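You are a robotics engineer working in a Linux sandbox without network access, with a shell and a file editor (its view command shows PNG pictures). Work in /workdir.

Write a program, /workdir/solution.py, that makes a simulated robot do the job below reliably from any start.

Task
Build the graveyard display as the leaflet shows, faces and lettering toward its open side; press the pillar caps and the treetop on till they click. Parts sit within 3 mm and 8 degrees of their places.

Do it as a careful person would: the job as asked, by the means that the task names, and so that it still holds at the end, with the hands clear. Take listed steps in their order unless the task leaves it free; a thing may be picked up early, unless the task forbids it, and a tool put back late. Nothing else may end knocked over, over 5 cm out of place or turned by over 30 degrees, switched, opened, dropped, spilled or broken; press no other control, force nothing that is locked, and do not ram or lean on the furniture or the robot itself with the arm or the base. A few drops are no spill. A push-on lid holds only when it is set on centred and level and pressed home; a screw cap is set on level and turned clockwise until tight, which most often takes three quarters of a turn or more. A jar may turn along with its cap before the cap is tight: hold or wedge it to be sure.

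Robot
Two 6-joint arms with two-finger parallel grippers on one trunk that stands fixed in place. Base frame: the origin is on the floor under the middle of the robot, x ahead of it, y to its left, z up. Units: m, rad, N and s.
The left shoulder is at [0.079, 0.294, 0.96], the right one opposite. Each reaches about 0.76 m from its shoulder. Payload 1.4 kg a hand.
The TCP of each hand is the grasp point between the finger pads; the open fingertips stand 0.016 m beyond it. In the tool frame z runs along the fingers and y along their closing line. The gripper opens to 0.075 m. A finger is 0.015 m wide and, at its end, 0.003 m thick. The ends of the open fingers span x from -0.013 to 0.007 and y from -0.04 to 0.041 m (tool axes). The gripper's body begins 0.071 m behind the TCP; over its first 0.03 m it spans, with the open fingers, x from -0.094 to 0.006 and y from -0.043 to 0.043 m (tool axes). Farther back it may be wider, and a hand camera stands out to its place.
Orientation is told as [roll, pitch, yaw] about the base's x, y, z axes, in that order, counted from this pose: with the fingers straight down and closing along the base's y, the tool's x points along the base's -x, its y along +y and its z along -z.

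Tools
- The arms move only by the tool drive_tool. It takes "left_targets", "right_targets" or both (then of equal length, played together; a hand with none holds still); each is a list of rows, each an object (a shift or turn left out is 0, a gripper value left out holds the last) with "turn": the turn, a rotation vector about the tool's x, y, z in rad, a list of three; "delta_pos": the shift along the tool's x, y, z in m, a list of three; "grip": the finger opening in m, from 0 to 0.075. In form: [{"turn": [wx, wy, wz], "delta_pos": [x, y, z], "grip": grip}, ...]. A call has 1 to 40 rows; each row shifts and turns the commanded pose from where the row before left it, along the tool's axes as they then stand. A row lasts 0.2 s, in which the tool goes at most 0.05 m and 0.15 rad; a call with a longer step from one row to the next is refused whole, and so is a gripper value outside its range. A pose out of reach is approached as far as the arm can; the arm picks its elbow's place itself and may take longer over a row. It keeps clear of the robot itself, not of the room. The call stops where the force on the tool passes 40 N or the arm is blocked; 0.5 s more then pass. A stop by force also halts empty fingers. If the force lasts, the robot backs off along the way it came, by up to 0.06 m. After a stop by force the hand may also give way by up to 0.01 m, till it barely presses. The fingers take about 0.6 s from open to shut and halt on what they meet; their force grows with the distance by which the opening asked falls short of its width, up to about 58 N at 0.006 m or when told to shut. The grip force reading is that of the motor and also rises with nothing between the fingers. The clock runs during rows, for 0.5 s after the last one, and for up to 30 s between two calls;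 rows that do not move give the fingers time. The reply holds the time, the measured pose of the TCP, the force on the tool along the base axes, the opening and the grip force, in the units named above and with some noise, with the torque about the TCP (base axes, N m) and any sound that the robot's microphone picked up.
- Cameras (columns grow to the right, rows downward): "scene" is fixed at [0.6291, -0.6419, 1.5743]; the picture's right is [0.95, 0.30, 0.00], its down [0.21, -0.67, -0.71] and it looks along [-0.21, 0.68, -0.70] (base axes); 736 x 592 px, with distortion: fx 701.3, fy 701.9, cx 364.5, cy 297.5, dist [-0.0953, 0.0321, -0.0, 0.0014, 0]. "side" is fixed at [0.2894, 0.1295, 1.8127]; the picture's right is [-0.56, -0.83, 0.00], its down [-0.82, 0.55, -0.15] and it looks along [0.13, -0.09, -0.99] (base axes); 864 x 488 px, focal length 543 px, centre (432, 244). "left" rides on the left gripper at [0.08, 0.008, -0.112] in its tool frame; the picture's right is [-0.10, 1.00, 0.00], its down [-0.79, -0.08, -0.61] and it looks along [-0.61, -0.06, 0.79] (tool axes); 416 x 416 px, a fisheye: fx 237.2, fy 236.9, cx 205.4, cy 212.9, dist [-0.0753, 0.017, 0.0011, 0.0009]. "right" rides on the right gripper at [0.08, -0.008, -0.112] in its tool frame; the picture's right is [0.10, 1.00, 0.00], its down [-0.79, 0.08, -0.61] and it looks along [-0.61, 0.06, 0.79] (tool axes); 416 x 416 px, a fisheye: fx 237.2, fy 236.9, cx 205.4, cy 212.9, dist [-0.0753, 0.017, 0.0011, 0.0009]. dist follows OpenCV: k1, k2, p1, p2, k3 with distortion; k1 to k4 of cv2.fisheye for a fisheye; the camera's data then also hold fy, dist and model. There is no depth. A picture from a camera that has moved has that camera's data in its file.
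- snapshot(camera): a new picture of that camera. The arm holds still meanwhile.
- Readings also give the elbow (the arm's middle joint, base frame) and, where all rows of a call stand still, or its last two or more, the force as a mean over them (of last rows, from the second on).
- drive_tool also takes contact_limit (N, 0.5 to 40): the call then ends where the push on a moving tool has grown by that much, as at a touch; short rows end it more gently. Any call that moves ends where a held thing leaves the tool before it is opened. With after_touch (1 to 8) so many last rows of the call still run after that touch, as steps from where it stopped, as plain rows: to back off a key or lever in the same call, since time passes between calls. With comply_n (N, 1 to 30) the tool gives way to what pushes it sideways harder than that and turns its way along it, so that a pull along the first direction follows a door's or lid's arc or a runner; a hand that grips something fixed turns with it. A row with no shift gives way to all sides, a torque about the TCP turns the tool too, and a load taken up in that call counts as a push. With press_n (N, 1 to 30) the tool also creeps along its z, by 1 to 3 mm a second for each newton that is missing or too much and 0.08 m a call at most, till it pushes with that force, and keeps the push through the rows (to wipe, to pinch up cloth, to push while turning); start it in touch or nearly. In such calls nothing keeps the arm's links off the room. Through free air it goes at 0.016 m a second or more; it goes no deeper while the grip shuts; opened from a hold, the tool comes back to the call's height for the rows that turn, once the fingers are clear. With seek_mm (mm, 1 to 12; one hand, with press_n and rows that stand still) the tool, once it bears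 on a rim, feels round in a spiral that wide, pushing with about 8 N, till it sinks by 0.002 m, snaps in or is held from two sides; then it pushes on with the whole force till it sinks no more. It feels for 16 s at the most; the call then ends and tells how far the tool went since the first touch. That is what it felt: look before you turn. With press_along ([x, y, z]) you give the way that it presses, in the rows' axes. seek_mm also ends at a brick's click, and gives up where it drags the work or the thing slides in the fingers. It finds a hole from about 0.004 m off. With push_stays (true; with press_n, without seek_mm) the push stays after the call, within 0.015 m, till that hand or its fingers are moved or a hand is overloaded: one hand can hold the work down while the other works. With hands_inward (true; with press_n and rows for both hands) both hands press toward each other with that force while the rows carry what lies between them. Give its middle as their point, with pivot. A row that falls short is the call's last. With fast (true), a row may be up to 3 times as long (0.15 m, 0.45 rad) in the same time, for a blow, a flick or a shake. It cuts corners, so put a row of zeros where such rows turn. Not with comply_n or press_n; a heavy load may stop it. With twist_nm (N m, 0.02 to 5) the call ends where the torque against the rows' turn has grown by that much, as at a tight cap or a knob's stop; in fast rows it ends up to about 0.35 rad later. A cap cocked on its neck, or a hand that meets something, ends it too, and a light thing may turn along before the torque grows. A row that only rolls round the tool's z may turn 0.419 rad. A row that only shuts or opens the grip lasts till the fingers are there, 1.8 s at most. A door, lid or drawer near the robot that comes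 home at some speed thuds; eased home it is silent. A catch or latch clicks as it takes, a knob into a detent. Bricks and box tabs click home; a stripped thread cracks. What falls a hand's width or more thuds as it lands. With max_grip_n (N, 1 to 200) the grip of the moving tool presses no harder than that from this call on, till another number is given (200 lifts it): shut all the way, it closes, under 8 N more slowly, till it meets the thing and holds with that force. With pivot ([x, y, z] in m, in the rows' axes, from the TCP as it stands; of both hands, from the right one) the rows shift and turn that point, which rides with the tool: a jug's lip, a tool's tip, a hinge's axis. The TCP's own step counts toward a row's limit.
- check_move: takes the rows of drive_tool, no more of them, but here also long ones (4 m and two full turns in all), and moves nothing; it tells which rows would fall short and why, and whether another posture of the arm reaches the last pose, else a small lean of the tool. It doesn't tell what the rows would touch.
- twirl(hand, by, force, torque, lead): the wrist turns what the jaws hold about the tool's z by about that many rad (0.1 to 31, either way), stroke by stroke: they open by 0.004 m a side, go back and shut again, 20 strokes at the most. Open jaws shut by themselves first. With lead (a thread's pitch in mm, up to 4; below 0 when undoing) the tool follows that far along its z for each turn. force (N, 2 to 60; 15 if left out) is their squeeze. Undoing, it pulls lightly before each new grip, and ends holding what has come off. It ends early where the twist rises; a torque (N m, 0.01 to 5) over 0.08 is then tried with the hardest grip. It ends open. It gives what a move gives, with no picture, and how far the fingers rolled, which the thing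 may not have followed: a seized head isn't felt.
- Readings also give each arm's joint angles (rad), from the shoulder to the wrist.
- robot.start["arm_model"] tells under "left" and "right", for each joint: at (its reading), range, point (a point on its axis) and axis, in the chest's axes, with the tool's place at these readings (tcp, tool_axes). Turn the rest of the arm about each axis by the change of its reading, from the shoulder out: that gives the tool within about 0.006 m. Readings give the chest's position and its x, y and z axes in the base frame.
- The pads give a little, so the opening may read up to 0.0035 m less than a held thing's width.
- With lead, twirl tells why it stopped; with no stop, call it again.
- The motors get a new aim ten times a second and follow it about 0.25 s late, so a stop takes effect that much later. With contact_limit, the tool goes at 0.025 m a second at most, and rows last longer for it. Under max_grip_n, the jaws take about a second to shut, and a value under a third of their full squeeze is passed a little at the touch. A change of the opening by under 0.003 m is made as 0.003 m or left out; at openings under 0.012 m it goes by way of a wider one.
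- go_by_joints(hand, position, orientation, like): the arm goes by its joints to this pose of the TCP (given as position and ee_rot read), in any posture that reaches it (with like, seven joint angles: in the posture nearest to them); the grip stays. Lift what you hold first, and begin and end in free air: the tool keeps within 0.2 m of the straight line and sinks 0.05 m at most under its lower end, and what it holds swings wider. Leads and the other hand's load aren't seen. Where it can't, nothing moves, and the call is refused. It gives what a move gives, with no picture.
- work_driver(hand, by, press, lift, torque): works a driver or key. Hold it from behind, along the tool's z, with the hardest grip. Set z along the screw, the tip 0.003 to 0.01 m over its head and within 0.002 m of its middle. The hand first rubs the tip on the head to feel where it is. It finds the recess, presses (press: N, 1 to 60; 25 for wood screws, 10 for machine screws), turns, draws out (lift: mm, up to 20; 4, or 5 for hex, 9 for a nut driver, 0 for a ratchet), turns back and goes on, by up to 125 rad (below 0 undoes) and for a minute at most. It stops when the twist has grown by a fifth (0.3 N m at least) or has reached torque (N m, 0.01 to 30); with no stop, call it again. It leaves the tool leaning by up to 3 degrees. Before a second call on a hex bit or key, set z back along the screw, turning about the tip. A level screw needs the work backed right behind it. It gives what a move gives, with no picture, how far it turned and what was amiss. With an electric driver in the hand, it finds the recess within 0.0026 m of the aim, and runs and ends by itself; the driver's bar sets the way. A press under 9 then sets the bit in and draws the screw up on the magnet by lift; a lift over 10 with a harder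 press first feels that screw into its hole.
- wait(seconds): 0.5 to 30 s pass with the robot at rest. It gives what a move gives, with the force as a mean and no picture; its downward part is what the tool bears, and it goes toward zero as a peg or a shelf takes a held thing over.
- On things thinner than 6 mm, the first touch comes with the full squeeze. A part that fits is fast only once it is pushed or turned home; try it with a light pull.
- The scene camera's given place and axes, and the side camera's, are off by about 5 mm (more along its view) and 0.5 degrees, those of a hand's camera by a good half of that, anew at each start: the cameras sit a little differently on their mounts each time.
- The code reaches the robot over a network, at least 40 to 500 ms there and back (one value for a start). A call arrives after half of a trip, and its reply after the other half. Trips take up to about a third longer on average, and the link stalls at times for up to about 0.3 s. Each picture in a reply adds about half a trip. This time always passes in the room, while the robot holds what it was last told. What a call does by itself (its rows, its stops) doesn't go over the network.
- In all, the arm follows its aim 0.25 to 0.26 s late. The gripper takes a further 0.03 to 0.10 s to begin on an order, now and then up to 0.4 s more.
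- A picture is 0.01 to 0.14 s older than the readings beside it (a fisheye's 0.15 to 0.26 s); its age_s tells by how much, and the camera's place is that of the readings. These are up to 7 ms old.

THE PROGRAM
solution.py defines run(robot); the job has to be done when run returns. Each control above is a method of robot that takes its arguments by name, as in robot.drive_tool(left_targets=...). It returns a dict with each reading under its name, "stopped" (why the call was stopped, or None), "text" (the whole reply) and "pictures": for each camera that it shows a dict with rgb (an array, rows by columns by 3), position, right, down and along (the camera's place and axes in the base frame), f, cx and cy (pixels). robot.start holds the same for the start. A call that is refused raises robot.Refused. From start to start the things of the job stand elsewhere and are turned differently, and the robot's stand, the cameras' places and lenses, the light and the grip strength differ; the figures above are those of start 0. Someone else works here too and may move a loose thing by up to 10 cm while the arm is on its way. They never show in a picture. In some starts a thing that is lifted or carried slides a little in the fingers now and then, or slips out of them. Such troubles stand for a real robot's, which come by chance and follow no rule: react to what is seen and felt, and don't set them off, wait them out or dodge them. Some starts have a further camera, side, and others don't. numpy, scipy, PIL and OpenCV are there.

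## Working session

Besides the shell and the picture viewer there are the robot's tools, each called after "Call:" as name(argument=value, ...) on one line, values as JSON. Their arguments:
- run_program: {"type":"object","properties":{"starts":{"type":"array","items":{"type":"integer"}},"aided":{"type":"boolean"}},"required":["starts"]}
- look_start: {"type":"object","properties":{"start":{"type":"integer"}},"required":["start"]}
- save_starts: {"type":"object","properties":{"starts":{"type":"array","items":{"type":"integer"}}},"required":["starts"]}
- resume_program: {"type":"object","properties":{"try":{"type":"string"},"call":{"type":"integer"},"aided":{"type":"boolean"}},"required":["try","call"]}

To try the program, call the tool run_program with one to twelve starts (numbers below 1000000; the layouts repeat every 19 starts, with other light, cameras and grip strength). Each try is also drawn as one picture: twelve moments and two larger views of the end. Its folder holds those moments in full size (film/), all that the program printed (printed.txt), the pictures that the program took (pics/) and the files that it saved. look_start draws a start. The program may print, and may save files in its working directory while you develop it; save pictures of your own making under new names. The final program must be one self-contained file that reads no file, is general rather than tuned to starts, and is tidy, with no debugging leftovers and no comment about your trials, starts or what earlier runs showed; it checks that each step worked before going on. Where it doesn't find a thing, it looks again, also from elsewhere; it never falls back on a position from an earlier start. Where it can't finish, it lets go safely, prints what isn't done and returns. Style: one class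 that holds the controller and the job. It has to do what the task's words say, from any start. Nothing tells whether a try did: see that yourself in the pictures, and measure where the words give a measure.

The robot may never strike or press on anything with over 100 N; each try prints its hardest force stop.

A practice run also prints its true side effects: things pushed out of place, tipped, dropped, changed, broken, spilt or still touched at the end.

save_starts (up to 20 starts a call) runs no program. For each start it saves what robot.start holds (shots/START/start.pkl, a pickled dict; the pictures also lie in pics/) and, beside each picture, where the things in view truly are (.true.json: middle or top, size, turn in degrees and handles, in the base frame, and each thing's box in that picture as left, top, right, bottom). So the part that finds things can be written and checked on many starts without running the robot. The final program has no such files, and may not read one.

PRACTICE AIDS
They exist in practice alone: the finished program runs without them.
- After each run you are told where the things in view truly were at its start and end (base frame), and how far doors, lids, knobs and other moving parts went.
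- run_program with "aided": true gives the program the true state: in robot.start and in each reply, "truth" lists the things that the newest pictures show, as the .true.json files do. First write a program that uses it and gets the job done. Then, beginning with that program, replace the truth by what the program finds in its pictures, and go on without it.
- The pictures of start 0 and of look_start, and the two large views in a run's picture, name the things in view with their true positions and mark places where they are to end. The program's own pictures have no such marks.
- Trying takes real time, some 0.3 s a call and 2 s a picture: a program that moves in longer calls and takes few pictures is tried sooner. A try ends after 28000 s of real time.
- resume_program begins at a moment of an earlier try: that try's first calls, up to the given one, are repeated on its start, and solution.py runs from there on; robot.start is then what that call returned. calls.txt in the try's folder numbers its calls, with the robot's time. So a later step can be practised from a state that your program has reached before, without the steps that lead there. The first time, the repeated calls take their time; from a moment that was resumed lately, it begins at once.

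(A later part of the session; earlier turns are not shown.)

```bash
cd /workdir && cat src/b_things.py
```

```text
PEGS = np.array([(-38, -2), (-36, -42), (6, -46), (42, -6)])


def plinth_shape():
    pockets = [block(i * 68, j * 68, 18.8, 18.8, 4, 18) for i in (-1, 1) for j in (-1, 1)]
    pockets += [block(4, 38, 31, 10.8, 4, 18), block(42, 38, 13, 8.8, 4, 18), block(4, 4, 25.2, 33.2, 4, 18),
                lathe([(8.5, 4), (8.5, 18)], -36, 36)]
    return model([solid(block(0, 0, 168, 168, 0, 16), "grass", [solid(pocket, "bare") for pocket in pockets]),
                  solid(block(0, -74, 84.3, 13.3, 15, 16.3), "label"), solid(block(0, -74, 77, 5.5, 15, 16.35), "text")]
                 + [solid(lathe([(2.7, 15), (2.7, 25.2), (2, 27)], x, y, 12), "peg") for x, y in PEGS])


def pillar_shape():
    grooves = [solid(block(s * 10.1, 0, 10, 5.2, 11.8, 70), "groove") for s in (-1, 1)]
    grooves += [solid(block(0, s * 10.1, 5.2, 10, 11.8, 70), "groove") for s in (-1, 1)]
    return model([solid(block(0, 0, 18, 18, 0, 10.6), "stone"),
                  solid(block(0, 0, 17.7, 17.7, 9.6, 57.2), "stone", grooves),
                  solid(lathe([(4.3, 56), (4.3, 61.3), (1.9, 64.3)], sides=10), "stone")])


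def cap_shape():
    return model([solid(lathe([(11.5, 0), (11.7, 5), (11.3, 7.4), (3, 8.8)], sides=16), "stone",
                        [solid(lathe([(4.2, -3), (4.2, 7)], sides=10), "groove")]),
                  solid(egg((0, 0, 16), (6.65, 6.65, 6.5)), "stone")])


def headstone_shape():
    outline = [(15 * np.cos(a), 39.7 + 14.9 * np.sin(a)) for a in np.linspace(0, np.pi, 9)] + [(15, 0), (-15, 0)]
    return model([solid([(x, y, z) for x, z in outline for y in (-5, 5)], "stone"),
                  solid(block(0, -5, 21, 0.2, 37.3, 44.4), "writing")])


def cross_shape():
    return model([solid(block(0, 0, 12, 8, 0, 57.5), "stone"), solid(block(0, 0, 28, 8, 37, 46), "stone")])


def trunk_shape():
    return model([solid(lathe([(7.6, 0), (7.6, 13.6), (6, 61.4)], sides=14), "bark"),
                  solid(lathe([(2.8, 60), (2.8, 68.3), (0.8, 71)], sides=10), "bark")])


def treetop_shape():
    boughs = [[(-3.7, 1.2, 13.5), (-9.6, 7.8, 28.4), (-9.8, 10.3, 33.9), (-16.3, 12, 47.2)],
              [(5.9, 4.1, 16.9), (11.4, 6.1, 26.4), (15.5, 6.4, 35.1), (20.3, 10.3, 42.7)],
              [(0.6, -3.9, 15.7), (1.4, -9.7, 23.1), (-1.4, -12.9, 33.5), (0.5, -19.4, 41.5)]]
    twigs = [[(-10.5, 5.4, 25.8), (-17.3, 2.4, 28.9), (-21.9, 1, 35.7)], [(-10, 9, 32.6), (-4.8, 10.2, 38.4), (0.7, 12, 47.8)],
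             [(14.8, 5, 31.9), (11.5, 0, 39.9), (11.4, -3.3, 47.8)], [(-1.5, -11.9, 35), (-3.7, -8.6, 39), (-7.1, -5, 48.4)],
             [(0.1, -9.5, 24.7), (8.7, -15.7, 28.7), (12.5, -19, 35.3)]]
    solids = [solid(lathe([(8.2, 0), (8.5, 3.5), (8.4, 12.3), (3.6, 20.6)], sides=14), "bark",
                    [solid(lathe([(3.8, -3), (3.8, 10)], sides=10), "soil")])]
    for lines, radii in ((boughs, (3.2, 2.7, 1.95, 0.95)), (twigs, (1.6, 1.2, 0.55))):
        solids += [solid(limb(line[i], line[i + 1], radii[i], radii[i + 1], 6), "bark")
                   for line in lines for i in range(len(line) - 1)]
    return model(solids)


def mound_shape():
    moss = np.array(lathe([(1, 20.5), (1, 24), (0.71, 26.5)], sides=12)) * (12, 16.1, 1)
    return model([solid(block(0, 0, 23.8, 32, 0, 21.5), "soil"), solid(moss, "moss")])


def pumpkin_shape(paint, radii, height, top):
    profile = zip(radii, np.array([0, 0.13, 0.36, 0.6, 0.85, 1]) * height)
    return model([solid(lathe(profile, sides=14), paint, [solid(lathe([(3.7, -3), (3.7, 12)], sides=10), paint + " pit")]),
                  solid(lathe([(2.6, height - 2), (1.6, top)], sides=6), "stalk")])


def ghost_shape():
    sheet = solid(lathe([(11.8, 0), (9.7, 27), (8.8, 33), (6.5, 37), (3.5, 39)], sides=16), "white")
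    eyes = [solid(egg((s * 3.85, -8.3, 28.9), (1.7, 1.2, 2.2), 6), "ink") for s in (-1, 1)]
    return model([sheet, solid(egg((0, -9.5, 21.9), (1.8, 1.2, 2.5), 6), "ink")] + eyes)


def doll_shape():
    solids = [solid(lathe([(11, 0), (11.5, 3), (10.4, 11), (7.3, 20.5)], sides=14), "dress"),
              solid(egg((0, -0.2, 32.1), (10.5, 10.5, 10.5)), "white"),
              solid(egg((0, 0, 0), (13.3, 12.8, 9.1)) @ rot_x(-0.75).T + (0, 4.5, 35.9), "hair"),
              solid(lathe([(10.5, 21), (9.5, 24)], sides=10), "white"),
              solid(egg((0, -10.6, 32.9), (1.5, 1, 1.3), 6), "hair")]
    for s in (-1, 1):
        solids += [solid(limb((s * 9.6, -1.4, 17.7), (s * 10.5, -7.4, 9.4), 2.3, 2.3, 6), "white"),
                   solid(limb((s * 5.8, -6, 4.2), (s * 7.9, -16, 3.9), 3.1, 3.1, 6), "white"),
                   solid(egg((s * 8, -17, 4.6), (3.1, 2.6, 4.6), 6), "ink"),
                   solid(egg((s * 3.9, -9, 35.3), (1.3, 1, 1.3), 6), "ink")]
    return model(solids)


def fence_shape():
    solids = [solid(block(s * 59.7, 0, 5.6, 3.6, 0, 44), "iron") for s in (-1, 1)]
    solids += [solid(block(0, 0, 123, 4, low, high), "iron") for low, high in ((4, 8), (30, 33.3))]
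    for x in np.arange(-5, 6) * 9.83:
        solids += [solid(block(x, 0, 1.9, 1.9, 4, 39.2), "iron"),
                   solid(block(x, 0, 3.9, 1.9, 39, 39.2) + [(x, 0, 44)], "iron")]
    return model(solids)


def rack_shape():
    slots = [solid(block(0, k * 38.2, 128, 5.6, 4, 30), "bare") for k in (-1, 0, 1)]
    return model([solid(block(0, 0, 142.6, 107.4, 0, 14.6), "wood", slots)])


def stand_shape():
    slots = [block(-51.9, 0, 31.4, 11, 4, 30), block(7.5, 0, 14, 9, 4, 30), lathe([(8.7, 4), (8.7, 30)], 61.8, 0, 14)]
    return model([solid(block(0, 0, 156, 40, 0, 13), "wood", [solid(slot, "bare") for slot in slots])])


def leaflet_shape(x=0.0, y=0.0):
    """A leaning card on its easel, from the middle of its foot."""
    card = [(x + i * 210, y + j + 99 * k, 280 * k) for i in (-1, 1) for j in (0, 3) for k in (0, 1)]
    return model([solid(card, "paper"), solid(block(x, y + 68, 420, 130, 0, 3) + card[1::2], "other")])


def bench_shape():
    """The table, the wall and the other kit, from the middle of the fence rack."""
    return model([solid(block(500, -2, 1250, 500, -30, 0), "table"), solid(block(500, 455, 2400, 400, -100, 900), "other"),
                  solid(block(533.5, -102.5, 47, 195, 0, 14), "wood"), solid(block(533, -125, 22, 130, 14, 32), "other"),
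                  solid(lathe([(4, 14), (4, 95)], 533, -18, 6), "wood"), solid(egg((533, -18, 106), (19, 19, 23), 8), "other"),
                  solid(block(840, -95, 520, 270, 0, 35), "other"), solid(block(840, -40, 400, 110, 0, 90), "other")]
                 + leaflet_shape(740, 110).solids)


def hand_shape(side, gap):
    """The two fingers and their slides, in the tool's frame."""
    def section(z, outer, far, inner):
        return [(x, y, z) for x in (6.3, far) for y in (inner, outer)]

    def slab(x0, x1, y0, y1, z0, z1):
        return [(x, y, z) for x in (x0, x1) for y in (y0, y1) for z in (z0, z1)]

    def finger(points, s):
        return solid([(x, side * s * (gap / MM / 2 + y), z) for x, y, z in points], "hand")

    solids = []
    knuckle = section(-4.3, 5.3, -20.9, 0.6)
    for s, upper in ((1, section(-51.3, 24, -59.5, 3.2) + section(-70.7, 24.5, -75.5, 4.2)),
                     (-1, section(-55.1, 25.8, -62.6, 3.4) + section(-62.7, 25.3, -68.9, 3.8))):
        solids += [finger(section(15.5, 2.75, -4.8, 0.4) + section(9.3, 4.5, -10.9, 0.5) + knuckle, s),
                   finger(knuckle + upper, s)]
    return model(solids + [finger(slab(7, -12, -34.6, 5, -64.5, -70.7), 1), finger(slab(7, -12, -34.6, -6, -70.7, -78), 1),
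                           finger(slab(-80, 0, 4, 24.5, -70.7, -66.7), 1)])


PALM = model([solid(block(-40, 0, 96, 92, -99, -73), "hand"), solid(lathe([(33, -95), (33, -170)], -44, 0, 12), "hand")])


BEAM = model([solid(block(60, 0, 270, 900, 815, 900), "hand"), solid(lathe([(45, 900), (45, 1900)], 10, 0, 8), "hand")])
BENCH = bench_shape()
FURNITURE = model(bench_shape().solids[1:])
OPEN_TABLE = model([solid(block(700, 0, 1000, 2000, 710, 740), "table")])
TABLE = 0.74
ROUND = 24
X, Y, Z = np.eye(3)


def make_kind(name, shape, turns, pinches=(), rests=(), rights=0, bulk=None, rough=0.2, vivid=1.0, face=(), tips=()):
    """turns: in how many yaws it looks the same. pinches: middle, yaw of the closing line (None for any) and width.

    rests: what points up when it lies on the table. rights: from what lean, in degrees, it falls upright.
    rough: by how many mm the model is off. vivid: how well its paints stand out from the table.
    face: marks that tell its front, as dark spots, plain spots beside them, their normal and their contrast.
    tips: pinches at its very top, for the pads' lower edges when the arm is stretched out level."""
    rests = [np.array(up) / norm(up) for up in (Z, *rests)]
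    return Record(name=name, shape=shape, turns=turns, pinches=pinches, rights=rights, bulk=bulk or shape, grasps=None,
                  rough=rough * MM, vivid=vivid, face=face, tips=tips, rests=rests, usual=rests[name == "treetop"],
                  points=skin(bulk or shape, 0.006),
                  dots=dotted(shape, 240 if shape.radius < 0.06 else 900))


def upright_pinches(heights, yaw, width):
    return [((0, 0, z), yaw, width) for z in heights]


KINDS = {kind.name: kind for kind in [
    make_kind("plinth", plinth_shape(), 1, [((*(a + b) / 2, 24), np.arctan2(*(b - a)[::-1]) / DEG, norm(b - a) + 5.4)
                                            for a, b in zip(PEGS, PEGS[1:])], rough=0.08),
    make_kind("rack", rack_shape(), 2), make_kind("stand", stand_shape(), 1), make_kind("leaflet", leaflet_shape(), 1),
    make_kind("yellow pumpkin", pumpkin_shape("yellow", (7.5, 9.8, 11.3, 11.2, 9.2, 5), 18.3, 23.6), ROUND,
              upright_pinches([8], None, 23), [X, (1, 0, -1)], 44, rough=0.4),
    make_kind("orange pumpkin", pumpkin_shape("orange", (8, 12.3, 14.7, 14.6, 12, 5), 23.5, 28.8), ROUND,
              upright_pinches([11], None, 30), [X, (1, 0, -1)], 44, rough=0.4),
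    make_kind("mound", mound_shape(), 2, upright_pinches([10, 19.5], 0, 24) + upright_pinches([10, 19.5], 90, 32),
              [X, Y, -Z], 20, rough=0.3),
    make_kind("cross", cross_shape(), 2, upright_pinches([26, 41, 51], 90, 8) + upright_pinches([26, 53], 0, 12)
              + [((0, y, 41.5), 0, 28) for y in (0, -3, 3)], [Y], tips=[((0, 0, 53.5), 0, 12), ((0, 0, 53.5), 90, 8)]),
    make_kind("headstone", headstone_shape(), 1, upright_pinches([28, 42], 90, 10) + upright_pinches([22], 0, 30)
              + [((0, y, 34), 0, 30) for y in (0, -3, 3)],
              [X, -X, Y, -Y], face=[([(x, -5, z) for x in np.arange(-9, 10, 1.5) for z in (38.5, 41, 43.5)],
                                     [(x, -5, z) for x in np.arange(-8, 9, 2) for z in (21, 24, 47.5)], -Y, 0.16)]),
    make_kind("doll", doll_shape(), 1, upright_pinches([15.5], None, 22), [X, -X, -Y, (0, 1, 0.2)], 12,
              bulk=model([solid(lathe([(11.5, 0), (11.5, 20), (10, 38), (5, 45)], sides=16), "dress"),
                          solid(block(0, -10, 21, 16, 0, 7), "white")]), rough=0.5, vivid=0.5),
    make_kind("ghost", ghost_shape(), 1, upright_pinches([12, 20], None, 22), [X, -X, Y, -Y], 18, rough=0.4,
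              face=[([(x, y, z)], [(0.9 * x, 0.9 * y, z + 4.5), (x, y, z - 4.5), (x - 3.8, y + 1, z), (x + 3.8, y + 1, z)],
                     np.array([x, y, 2]) / norm([x, y, 2]), 0.6)
                    for x, y, z in ((-3.85, -8.9, 28.9), (3.85, -8.9, 28.9), (0, -10.3, 21.9))]),
    make_kind("trunk", trunk_shape(), ROUND, upright_pinches([26, 40, 54], None, 14), [X], 7,
              tips=[((0, 0, 57.5), None, 12.3), ((0, 0, 65.7), None, 5.6)]),
    make_kind("pillar", pillar_shape(), 4, upright_pinches([24, 37, 49], 0, 18), [X], 8,
              tips=[((0, 0, 53.5), 0, 18), ((0, 0, 53.5), 45, 25)]),
    make_kind("fence", fence_shape(), 2, [((x, 0, 39), 90, 4) for x in (0, -30, 30)], [Y],
              bulk=model([solid(block(0, 0, 125, 4, 0, 44), "iron")]), rough=0.12),
    make_kind("cap", cap_shape(), ROUND, upright_pinches([7], None, 23.4), [X, (0.9, 0, -0.42)], 30),
    make_kind("treetop", treetop_shape(), 1, upright_pinches([6], None, 17),
              [(-0.06, -0.99, 0.1), (0.89, 0.44, 0.1), (-0.8, 0.6, 0.1)], rough=0.4)]}


def make_seat(name, kind, x, y, z, depth, yaw=0, on=(), base="plinth"):
    """A place for a part on a base: how deep the part goes in, and the seats whose parts carry it."""
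    return Record(name=name, kind=KINDS[kind], place=pose(np.array([x, y, z]) * MM, rot_z(yaw * DEG)),
                  depth=depth * MM, on=on, base=base, clicks=kind in ("cap", "treetop"))


CORNERS = {"back left": (-68, 68), "back right": (68, 68), "front left": (-68, -68), "front right": (68, -68)}
SEATS = [make_seat(kind, kind, x, y, z, 12 if z == 4 else 11) for kind, x, y, z in (
    ("yellow pumpkin", -36, -42, 16), ("orange pumpkin", 42, -6, 16), ("mound", 4, 4, 4), ("cross", 42, 38, 4),
    ("headstone", 4, 38, 4), ("doll", 6, -46, 16), ("ghost", -38, -2, 16), ("trunk", -36, 36, 4))]
SEATS += [make_seat(corner + " pillar", "pillar", x, y, 4, 12) for corner, (x, y) in CORNERS.items()]
SEATS += [make_seat("back fence", "fence", 0, 68, 16, 45.5, 0, ("back left pillar", "back right pillar")),
          make_seat("left fence", "fence", -68, 0, 16, 45.5, 90, ("front left pillar", "back left pillar")),
          make_seat("right fence", "fence", 68, 0, 16, 45.5, 90, ("front right pillar", "back right pillar"))]
SEATS += [make_seat(corner + " cap", "cap", x, y, 61.5, 7.2, 0, (corner + " pillar",)) for corner, (x, y) in CORNERS.items()]
SEATS += [make_seat("treetop", "treetop", -36, 36, 65.4, 9.6, 0, ("trunk",))]

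SLOTS = [make_seat(f"slot {k + 2}", "fence", 0, k * 38.2, 4, 10.6, base="rack") for k in (-1, 0, 1)]
SLOTS += [make_seat(kind + " slot", kind, x, 0, 4, 9, base="stand") for kind, x in (("headstone", -51.9), ("cross", 7.5), ("trunk", 61.8))]

SEAT_DOUBT = np.array([1, 1, 1.5, 2.5, 2.5, 4])
FENCE_DOUBT = np.array([0.3, 0.3, 3, 0.5, 0.5, 0.3])
RACK_PLAY = np.array([1.5, 0.5, 0, 2, 0, 0.2])
SAFE_CORNER = np.array([-0.08, -0.205])
STAND_ON_BENCH = pose((0.3885, 0.003, 0))
LANDMARKS = dotted(model([solid(block(215, -85, 680, 330, -1, 0), "table"), BENCH.solids[2]] + KINDS["rack"].shape.solids
                         + moved(KINDS["stand"].shape.solids, STAND_ON_BENCH)), 2400)
LEAFLET_FOOT = dotted(model([solid([(i * 210, j + 35 * k, 99 * k) for i in (-1, 1) for j in (0, 1) for k in (0, 1)], "paper")]), 4000)
```

```bash
cd /workdir && cat src/g_plan.py
```

```text
    # ------------------------------------------------------------ planning

    def obstacles(self, without=()):
        """All that an arm must keep clear of, but for the table's top and the other arm.

        The more often the task in hand has failed, the closer the hand may come; it may even brush the kit's own parts."""
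        leeway = min(self.busy.failures if self.busy else 0, 5) * 0.5 * MM
        out, margin = [make_obstacle(BEAM, np.eye(4), 0.01 - 4 * leeway)], max(5 * MM - 6 * leeway, -2 * leeway)
        if not self.rack.lost:
            out.append(make_obstacle(FURNITURE, self.where(self.rack), max(margin, 0)))
        return out + [make_obstacle(thing.kind.bulk, self.where(thing), margin if thing is self.leaflet else -leeway)
                      for thing in self.things if thing not in without and not thing.lost]

    def other(self, arm):
        return self.arms[arm is self.arms[0]]

    def arm_obstacle(self, arm, posture, gap, margin):
        middles, radii = self.arm_balls(arm, posture[None], gap, False)
        corners = middles[:, 0].T[:, None] + radii[:, None, None] * np.vstack([np.eye(3), -np.eye(3)])
        return make_obstacle(model([solid(corners.reshape(-1, 3) / MM, "hand")]), np.eye(4), margin)

    @staticmethod
    def posture(arm):
        return arm.angles + flaw_table(arm.side, arm.angles, arm.way) @ arm.flaws

    @staticmethod
    def arm_balls(arm, postures, gap, fine, load=None):
        frames = arm.root.place @ arm_frames(arm.side, postures)
        groups = LINK_BALLS + [(6, hand_balls([arm.side], gap, fine))]
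        if load is not None:
            groups.append((6, np.c_[load, np.zeros(len(load))]))
        return (np.concatenate([carried(frames[:, link], balls) for link, balls in groups], 2),
                np.concatenate([balls[:, 3] for _, balls in groups]).astype(np.float32))

    def room_for(self, arm, postures, gap, obstacles, fine=True, load=None, horizon=0.012):
        """The room that the arm has in each posture. The fingertips may come closer to the table than to things."""
        middles, radii = self.arm_balls(arm, postures, gap, fine, load)
        heights = middles[2] - radii - TABLE
        over_table = np.where((radii > 0) | (not fine), heights, np.minimum(3 * heights + MM, heights + 6 * MM)).min(1)
        from_root = (np.hypot(*(middles[:2, :, 13:] - arm.root.place[:2, 3, None, None])) - radii[13:] - 0.085).min(1)
        return np.min([over_table, from_root, clearance(middles, radii + WRIST_SWAY * fine * (radii > 0.03), obstacles, horizon)], 0)

    @staticmethod
    def strain(arm, tools):
        """Postures for tool poses, and a cost that grows without bound toward the ends of the arm's range."""
        postures, spare = solve_arm(arm.side, inverse(arm.root.place) @ tools)
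        margin = np.minimum(postures - JOINT_LOW - np.maximum(arm.flaws[6:12], 0),
                            JOINT_HIGH - postures + np.minimum(arm.flaws[6:12], 0)).min(-1)
        with np.errstate(divide="ignore"):
            slack = np.maximum(spare - 0.3 * MM, 0)
            return postures, 0.05 / np.maximum(margin - 0.03, 0) + 0.08 / np.sqrt(slack) + (7 * MM / (slack + MM)) ** 2

    def exposure(self, arm, postures):
        """By how much an arm's load, if it has one, is nearer to the table's edges in each posture than it should be."""
        if not arm.held:
            return np.zeros(len(postures))
        tools = inverse(self.where(self.rack)) @ arm.root.place @ arm_frames(arm.side, postures)[:, 6]
        return np.maximum(SAFE_CORNER - tools[:, :2, 3], 0).max(1)

    def stance(self, thing):
        """The pose by which a thing is taken: a panel that leans in the rack counts as upright under its top."""
        place = self.where(thing)
        return turned_about(place, apply(place, Z * 0.039), least_turn(place[:3, 2], Z)) if thing.parent is self.rack else place

    def grasps_for(self, thing):
        grasps, arm = grasp_table(thing.kind), thing.parent
        return with_hold(grasps, inverse(thing.place), arm.gap + MM, arm.pinch) if arm in self.arms else grasps

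    def odd_grasps(self, thing):
        """The usual pinches, and more that are made up from random attitudes in which the hand gets to the thing."""
        place, chance, count, kind, usual = self.stance(thing), self.chance, 20000, thing.kind, grasp_table(thing.kind)
        families = [([tool] * 2, width, spot) for tool, width, spot in zip(usual.tools[:, 0], usual.widths, usual.spots)]
        obstacles, tools = self.obstacles([thing]), np.tile(np.eye(4), (count, 1, 1))
        pinches = list(product(kind.pinches, pad_spots(kind)[::2]))
        for arm, level in product(self.arms, (False, True)):
            outward = place[:3, 3] - arm.root.place[:3, 3]
            if level:
                angles = chance.normal((0, -1.28, 0), (0.2, 0.08, 0.15), (count, 3))
            else:
                angles = np.c_[chance.normal(size=count) * chance.choice([0.3, 1.3], count), -chance.uniform(-0.3, 1.5, count),
                               chance.uniform(-2, 2, count) * chance.choice([0.3, 1], count)]
            angles[:, 0] += np.arctan2(outward[1], outward[0])
            tools[:, :3, :3] = place[:3, :3].T @ Rotation.from_euler("ZYZ", angles).as_matrix() @ DOWNWARD
            for (middle, yaw, width), spot in product(kind.tips, [PAD_EDGE]) if level else pinches:
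                middle, gaps = np.multiply(middle, MM), np.full(count, width * MM + OPENING)
                tools[:, :3, 3] = middle - tools[:, :3, :3] @ spot
                lines = settled_lines(kind, yaw, tools[:, :3, 1])
                postures, strain = self.strain(arm, place @ tools)
                kept = np.flatnonzero((np.sum(lines * tools[:, :3, 1], 1) > np.cos((14 if kind.rights >= 20 or level else 38) * DEG))
                                      & ((tools[:, 2, 0] < -0.85) | (not level)) & (strain < 30)
                                      & (lowest_of_hand(place @ tools, gaps) > TABLE))[:700]
                if len(kept):
                    for k in kept[self.room_for(arm, postures[kept], gaps[0], obstacles, False) > MM][:400 // len(kind.pinches)]:
                        settled = turned_about(tools[k], middle, least_turn(tools[k, :3, 1], lines[k]))
                        families.append(([settled, tools[k].copy()], width * MM, spot))
        return make_grasps(kind, families)

    def make_station(self, grasps, place, care=1.0, extra=0.0, source=False, seat=None):
        """A pose at which a thing is taken up or put down, with hopeful costs of all grasps of both arms there."""
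        tools = place @ grasps.tools
        slant = np.abs((place @ grasps.held)[..., 2, 1]) * ~(source & (grasps.widths[:, None] < 5 * MM))
        hopeful = (slant < (0.3 if seat and not source else 0.65)) & (tools[..., 2, 2] < -0.15) & (source | ~grasps.leaning)
        tools = tools[hopeful]
        shared = ((grasps.costs + extra + 12 * slant)[hopeful] + care * 2.5 * (1 + tools[:, 2, 2])
                  + np.where(lowest_of_hand(tools, grasps.openings[hopeful]) < TABLE, np.inf, 0))
        if seat and not source:
            shared += 5 * (tools[:, 2] @ CAMERA_MOUNTS[1][:, 3] + seat.depth + 0.007 < TABLE + LOW_VIEW)
            for attitude in [attitude for name, attitude in self.balks if name == seat.name]:
                shared += 2 * (np.sum(tools[:, :3, :3] * attitude, (1, 2)) > 1 + 2 * np.cos(20 * DEG))
        if seat and seat.name == "treetop" and not source:
            shared += 5 * (np.linalg.norm(tools[:, :2] @ CAMERA_MOUNTS[1][:, 3] - place[:2, 3], axis=1) < 0.025)
        if seat and seat.kind.name == "cap" and not source:
            overhang = np.linalg.norm(tools[:, :2] @ (-0.044, 0, -0.24, 1) - place[:2, 3], axis=1)
            shared += np.where(overhang < 0.08, (overhang / 0.06) ** 4, np.inf)
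        costs = np.full((2,) + hopeful.shape, np.inf, np.float32)
        for row, arm in zip(costs, self.arms):
            row[hopeful] = shared + care * self.strain(arm, tools)[1]
        return Record(place=place, costs=costs, checked=np.isinf(costs), best=costs.min(2), settles=None, seat=seat,
                      rise=max(STAND_OFF, seat.depth + HOVER) if seat else STAND_OFF)

    def source_station(self, thing, grasps):
        """The station at which a thing is now. After failures chance has a say in the grasp."""
        seat = next((seat for seat in SEATS if seat.kind is thing.kind and self.occupant(seat) is thing), None)
        whims = self.chance.exponential(0.6 * thing.failures, (len(grasps.costs), 1))
        station = self.make_station(grasps, self.stance(thing), 0.5, whims, True, seat)
        for index, arm in enumerate(self.arms):
            if arm.held is thing:
                station.costs[:], station.checked[:] = np.inf, True
                station.costs[index, 0, 0] = 0
                station.best = station.costs.min(2)
        return station

    def check_station(self, station, grasps, index, beyond, obstacles):
        """Replace the most promising hopeful costs of one arm at a station by true ones."""
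        arm = self.arms[index]
        promise = np.where(station.checked[index], np.inf, station.costs[index] + beyond[:, None]).ravel()
        chosen = np.argsort(promise)[:40]
        families, variants = np.unravel_index(chosen[np.isfinite(promise[chosen])], grasps.costs.shape)
        for opening in np.unique(grasps.openings[families, variants]):
            at = tuple(k[grasps.openings[families, variants] == opening] for k in (families, variants))
            ways = approaches(station.place @ grasps.tools[at], station.rise)
            postures, strain = self.strain(arm, ways)
            room = self.room_for(arm, postures.reshape(-1, 6), opening, obstacles).reshape(len(ways), -1).min(0)
            with np.errstate(divide="ignore"):
                station.costs[index][at] += 3 * MM / np.maximum(room - 0.7 * MM, 0) - 0.26 + 0.2 * (strain.max(0) - strain[0])
            station.checked[index][at] = True
        station.best = station.costs.min(2)

    def free_spots(self, thing, obstacles):
        """Roomy spots on the table: one near each arm and one between them."""
        grid = np.stack(np.meshgrid(np.arange(SAFE_CORNER[0], 0.48, 0.01), np.arange(SAFE_CORNER[1], 0.05, 0.01), [0.008]), -1)
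        points = apply(self.where(self.rack), grid.reshape(-1, 3))
        room = clearance(points.T[..., None], np.zeros(1), obstacles + self.reserved, 0.07) - thing.shape.radius
        spots = []
        for wish in ((0.42, 0.2), (0.42, -0.2), (0.38, 0.0)) + self.chance.normal(0, 0.025 * min(thing.failures, 4), (3, 2)):
            score = np.where(room > 0.008, room - 0.2 * np.linalg.norm(points[:, :2] - wish, axis=1), -np.inf)
            for spot in spots:
                score[np.linalg.norm(points[:, :2] - spot, axis=1) < 0.05] = -np.inf
            if np.isfinite(score.max()):
                spots.append(points[score.argmax(), :2])
        return spots

    def fence_stopovers(self, thing, grasps, obstacles):
        """Free slots of the rack and, for a fence that lies, the table and ledges where the fingers get at both its faces."""
        places = [(self.seat_pose(slot), slot) for slot in SLOTS if slot.kind is thing.kind and not self.occupant(slot)]
        if lean_of(self.where(thing)) > 20 * DEG:
            lying = [self.where(holder) @ ledge for holder in (self.rack, self.stand) for ledge in ledges(holder.shape)]
            lying += [resting(thing.shape, rot_z(yaw * DEG) @ rot_x(90 * DEG), x, y)
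                      for x, y in self.free_spots(thing, obstacles) for yaw in range(0, 360, 45)]
            room = clearance(carried(pose(Z * 5 * MM) @ lying, thing.kind.points), np.zeros(len(thing.kind.points)), obstacles)
            places += [(place, None) for place, free in zip(lying, room > 2 * MM) if free]
        stations = [self.make_station(grasps, place, 1.0 if slot else 0.5, seat=slot) for place, slot in places]
        for station in stations:
            station.settles = self.make_station(grasps, station.place, 0.5, source=True, seat=station.seat)
        return stations

    def stopovers(self, thing, grasps, obstacles):
        """Stations where the thing can be set down and taken anew."""
        kind, stations = thing.kind, []
        if kind.name == "fence":
            return self.fence_stopovers(thing, grasps, obstacles)
        now, held, yaws = self.where(thing)[2, :3], thing.parent in self.arms, np.arange(0, 360, 30) * DEG
        sides = kind.rests[1:] if held or now[2] < -0.5 else [now] if now[2] < 0.9 else []
        axes = thinned(np.array([np.cross(side, Z) / norm(side[:2]) for side in sides if norm(side[:2]) > 0.3]).reshape(-1, 3), 0.1)
        for x, y in self.free_spots(thing, obstacles):
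            def station(rotation, extra):
                return self.make_station(grasps, resting(thing.shape, rotation, x, y), 0.5, extra)

            stations += [station(rot_z(yaw) @ turn(least_turn(side, Z)), 0.5) for side in sides for yaw in yaws]
            uprights = [station(rot_z(yaw), 3.0 * (kind.name == "cross")) for yaw in yaws[yaws < 2 * np.pi / kind.turns]]
            stations += uprights
            for (k, yaw), axis, share in product(enumerate(yaws), axes, (0.5, 1)) if now[2] < 0.5 and kind.rights else ():
                stations.append(station(rot_z(yaw) @ turn(axis * share * kind.rights * DEG), 2 * share ** 2))
                stations[-1].settles = uprights[k % len(uprights)]
        return stations

    def plan(self, things, goals=None, seat=None, ignored=()):
        """The first move of the cheapest way to bring one of the things to a goal pose or else to any free spot."""
        moves = []
        for indirect, odd, enough in ((False, False, 7), (True, False, 14), (True, True, 0)):
            for thing in things:
                if odd and thing.parent in self.arms:
                    continue
                grasps = self.odd_grasps(thing) if odd else self.grasps_for(thing)
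                stops = self.stopovers(thing, grasps, self.obstacles([thing])) if indirect or goals is None else []
                ends = stops if goals is None else [self.make_station(grasps, goal, seat=seat) for goal in goals]
                move = ends and self.cheapest(grasps, self.source_station(thing, grasps), stops * indirect, ends,
                                              self.obstacles([thing, *ignored]))
                if move:
                    move.thing = thing
                    moves.append(move)
            if min((move.cost for move in moves), default=np.inf) < enough + 7 * (goals is None):
                break
        return min(moves, key=lambda move: move.cost + 6 * self.may_spring(move), default=None)

    def may_spring(self, move):
        """Whether a move pulls a fence out of the rack at such a slant that it may spring against one behind it."""
        thing = move.thing
        return thing.parent is self.rack and abs(move.grasp[1, 2]) > np.sin(SLOT_LEAN) and any(
            other.parent is self.rack and not other.lost and other.place[1, 3] > thing.place[1, 3] + 0.02 for other in self.parts)

    def make_room(self, things, goals, seat):
        """A move that takes a loose part out of the way of the hand that is to fetch one of the things."""
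        ends = np.array([self.where(things[0])] + ([self.seat_pose(seat)] if seat else []))[:, :3, 3]
        loose = [thing for thing in self.parts if not thing.lost and thing not in [*things, *self.seated.values()]]
        loose.sort(key=lambda thing: np.linalg.norm(ends - self.where(thing)[:3, 3], axis=1).min())
        for count in (1, 2, 4, 8):
            move = self.plan(things, goals, seat, loose[:count])
            if move:
                postures = self.strain(move.arm, approaches(np.array([self.stance(move.thing) @ move.grasp, move.tool]), move.lift))[0]
                blockers = [thing for thing in loose[:count] if self.room_for(move.arm, postures.reshape(-1, 6), move.opening, [
                    make_obstacle(thing.kind.bulk, self.where(thing))]).min() < 2 * MM]
                self.reserved += [self.arm_obstacle(move.arm, posture, move.opening, 0.01) for posture in postures[0]]
                return self.plan(blockers) if blockers else move
        return None

    def any_way_down(self, thing):
        """A move that lays a held thing on the table in whatever attitude leaves it least far to fall."""
        arm, obstacles, count, moves = thing.parent, self.obstacles([thing]), 6000, []
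        tools, gaps = np.tile(np.eye(4), (count, 1, 1)), np.full(count, arm.gap + OPENING)
        tools[:, :3, :3] = Rotation.random(count, random_state=self.chance).as_matrix()
        places = tools @ thing.place
        lowest = np.minimum((places[:, 2, :3] @ thing.shape.corners.T).min(1) + places[:, 2, 3], lowest_of_hand(tools, gaps) - 2 * MM)
        middles = places[:, :3] @ np.r_[thing.shape.middle, 1]
        for x, y in self.free_spots(thing, obstacles):
            tools[:, :3, 3] = np.c_[x - middles[:, 0], y - middles[:, 1], TABLE - lowest]
            postures, strain = self.strain(arm, approaches(tools, STAND_OFF))
            costs = strain.max(0) + 200 * (middles[:, 2] - lowest) + 2 * tools[:, 2, 2]
            for k in np.argsort(costs)[:30]:
                if np.isfinite(costs[k]) and self.room_for(arm, postures[:, k], gaps[0], obstacles).min() > 2 * MM:
                    moves.append(Record(arm=arm, thing=thing, cost=costs[k], seat=None, tool=tools[k].copy(), width=arm.gap,
                                        held=inverse(thing.place)))
        return min(moves, key=lambda move: move.cost, default=None)

    def raking(self, thing):
        """A move that slides a lying part nearer, or into the open, with the shut fingertips hooked behind one of its sides."""
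        place, obstacles, chance, count, moves = self.where(thing), self.obstacles([thing]), self.chance, 600, []
        points, middle = apply(place, thing.kind.points), apply(place, thing.shape.middle)
        own, tools = [make_obstacle(thing.kind.bulk, place)], np.tile(np.eye(4), (count, 1, 1))
        for arm, side in product(self.arms, [side for side in np.vstack([place.T[:3, :3], -place.T[:3, :3]]) if abs(side[2]) < 0.7]):
            outward, spoke = (middle - arm.root.place[:3, 3]) * [1, 1, 0], side * np.max((points - middle) @ side)
            shift = -RAKE * side * [1, 1, 0] / norm(side[:2])
            depth = apply(inverse(self.where(self.rack)), middle + shift)[1]
            if depth < -0.22:
                continue
            angles = chance.uniform((-0.8, -1.1, -np.pi), (0.8, 0, np.pi), (count, 3)) + X * np.arctan2(outward[1], outward[0])
            tools[:, :3, :3] = Rotation.from_euler("ZYZ", angles).as_matrix() @ DOWNWARD
            tools[:, :3, 3] = middle + spoke - 8 * MM * shift / RAKE - tools[:, :3, :3] @ FINGERTIPS
            tools[:, 2, 3] += np.abs(tools[:, 2, :2]) @ (5.5 * MM, 2.7 * MM) - MM
            postures, strain = self.strain(arm, np.concatenate([approaches(tools, STAND_OFF), [pose(shift + Z * 2 * MM) @ tools]]))
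            blocked = -clearance((points + Z * 2 * MM + np.outer([0.3, 1], shift)[:, None]).transpose(2, 0, 1), np.zeros(len(points)),
                                 obstacles, 0.005).sum()
            roomy = clearance((middle + shift)[:, None, None], np.zeros(1), obstacles, 0.05)[0]
            costs = (0.3 * strain.max(0) + 60 * (norm(outward + shift) + max(depth, 0) - roomy) + 300 * blocked
                     + chance.exponential(0.2 * thing.failures))
            costs[lowest_of_hand(tools, np.zeros(count)) < TABLE] = np.inf
            for k in np.argsort(costs)[:100]:
                if np.isfinite(costs[k]) and self.room_for(arm, postures[:1, k], 0, own)[0] > 1.5 * MM:
                    if self.room_for(arm, postures[:, k], 0, obstacles).min() > 0.5 * MM:
                        moves.append(Record(arm=arm, grasp=inverse(place) @ shifted(tools[k], Z * 4 * MM), opening=0, shift=shift,
                                            cost=costs[k]))
                        break
        return min(moves, key=lambda move: move.cost, default=None)

    def cheapest(self, grasps, source, stops, ends, obstacles):
        for _ in range(60):
            layers = [(ends, np.zeros(len(ends)))]
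            onward = [np.min([end.best for end in ends], 0)]
            for _ in range(3 if stops else 0):
                layers.append((stops, np.array([((stop.settles or stop).best + onward[-1]).min() + 2 for stop in stops])))
                onward.append(np.min([stop.best + value for stop, value in zip(*layers[-1])], 0))
            totals = [(source.best + cost).min() for cost in onward]
            if not np.isfinite(min(totals)):
                return None
            station, moves, sure = source, [], True
            for level in range(int(np.argmin(totals)), -1, -1):
                index, family = np.unravel_index((station.best + onward[level]).argmin(), station.best.shape)
                stations, values = layers[level]
                target = stations[np.argmin([other.best[index, family] for other in stations] + values)]
                taking, putting = (s.costs[index, family].argmin() for s in (station, target))
                move = make_move(self.arms[index], grasps, family, taking)
                move.cost, move.lift, move.seat = min(totals), station.rise, target.seat
                move.tool = target.place @ grasps.tools[family, putting]
                moves.append(move)
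                for one, variant, beyond in ((station, taking, onward[level]), (target, putting, station.best)):
                    if not one.checked[index, family, variant]:
                        sure = False
                        self.check_station(one, grasps, index, beyond[index], obstacles)
                station = target.settles or target
            if sure:
                return moves[0]
        return None

    def waypoints(self, arm, ends):
        """Random postures to pass through between two others, with the hand drawn back, up and in."""
        share, lift, fold = self.chance.random((3, 130, 1))
        nodes = ends[0] + np.clip(2 * share - 0.5, 0, 1) * (ends[1] - ends[0])
        tools = arm_frames(arm.side, nodes[:60])[:, 6]
        inward = -tools[:, :3, 3] * [1, 1, 0] / np.linalg.norm(tools[:, :2, 3], axis=1, keepdims=True)
        back, rise, drawn = self.chance.random((3, 60, 1)) ** 2
        tools[:, :3, 3] += 0.14 * rise * Z + 0.16 * drawn * inward - 0.06 * back * tools[:, :3, 2]
        nodes += lift ** 2 * [0, -0.9, 0, 0, 0, 0] + (1.3 * fold - 0.3) * lift * [0, -0.4, 0.9, -0.6, 0, 0]
        nodes[:60] = solve_arm(arm.side, tools)[0]
        nodes[100:] += self.chance.normal(size=(30, 6)) * [0.2, 0.1, 0.1, 0.3, 0.3, 0.4]
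        return np.clip(nodes, JOINT_LOW + 0.12, JOINT_HIGH - 0.12)

    def route(self, arm, goal, gap, strictness):
        """Postures that lead to the goal posture clear of everything, or None."""
        ends, other = np.array([self.posture(arm), goal]), self.other(arm)
        obstacles = self.obstacles([arm.held]) + [self.arm_obstacle(other, self.posture(other), other.gap, 0.03)]
        load = apply(arm.held.place, arm.held.kind.points) if arm.held else None
        weights = np.array([0.5, 0.5, 0.4, 0.25, 0.2, 0.08])

        def room_at(postures, late):
            """The room in each posture, with the fingers as they are now or, late on the way, as they are to be."""
            room = np.zeros(len(postures))
            for chosen, width in ((~late, arm.gap), (late, gap)):
                if chosen.any():
                    room[chosen] = self.room_for(arm, postures[chosen], width, obstacles, False, load, 0.03)
            return room

        def lack(postures):
            """How much of the wanted room each posture lacks; no end of it where there is too little."""
            distances = np.linalg.norm((postures[:, None] - ends) * weights, axis=-1)
            wanted = np.minimum(0.028, (at_ends + 0.35 * distances).min(1))
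            room = room_at(postures, distances[:, 1] < distances[:, 0])
            lacking = np.maximum(wanted - room, 0) + 0.12 * self.exposure(arm, postures)
            return np.where(room < np.minimum(strictness * wanted, wanted) - 2.5 * MM, 100, lacking)

        at_ends = room_at(ends, np.array([False, True]))
        nodes = self.waypoints(arm, ends)
        nodes = np.vstack([ends, nodes[lack(nodes) < 0.03 * (1 - strictness)]])
        lengths = np.linalg.norm((nodes[:, None] - nodes) * weights, axis=-1)
        costs, unchecked = lengths + 0.04, np.ones(lengths.shape, bool)
        for tries in range(100):
            total, before = shortest_path(costs + 0.01 * tries * unchecked, indices=1, return_predecessors=True)
            if total[0] > 100:
                return None
            path = [0]
            while path[-1] != 1:
                path.append(before[path[-1]])
            legs = [leg for leg in zip(path, path[1:]) if unchecked[leg]]
            if not legs:
                return nodes[path]
            for a, b in legs:
                postures = np.linspace(nodes[a], nodes[b], int(lengths[a, b] / 0.012) + 2)
                costs[a, b] = costs[b, a] = costs[a, b] + 15 * lack(postures).max()
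                unchecked[a, b] = unchecked[b, a] = False
        return None
```

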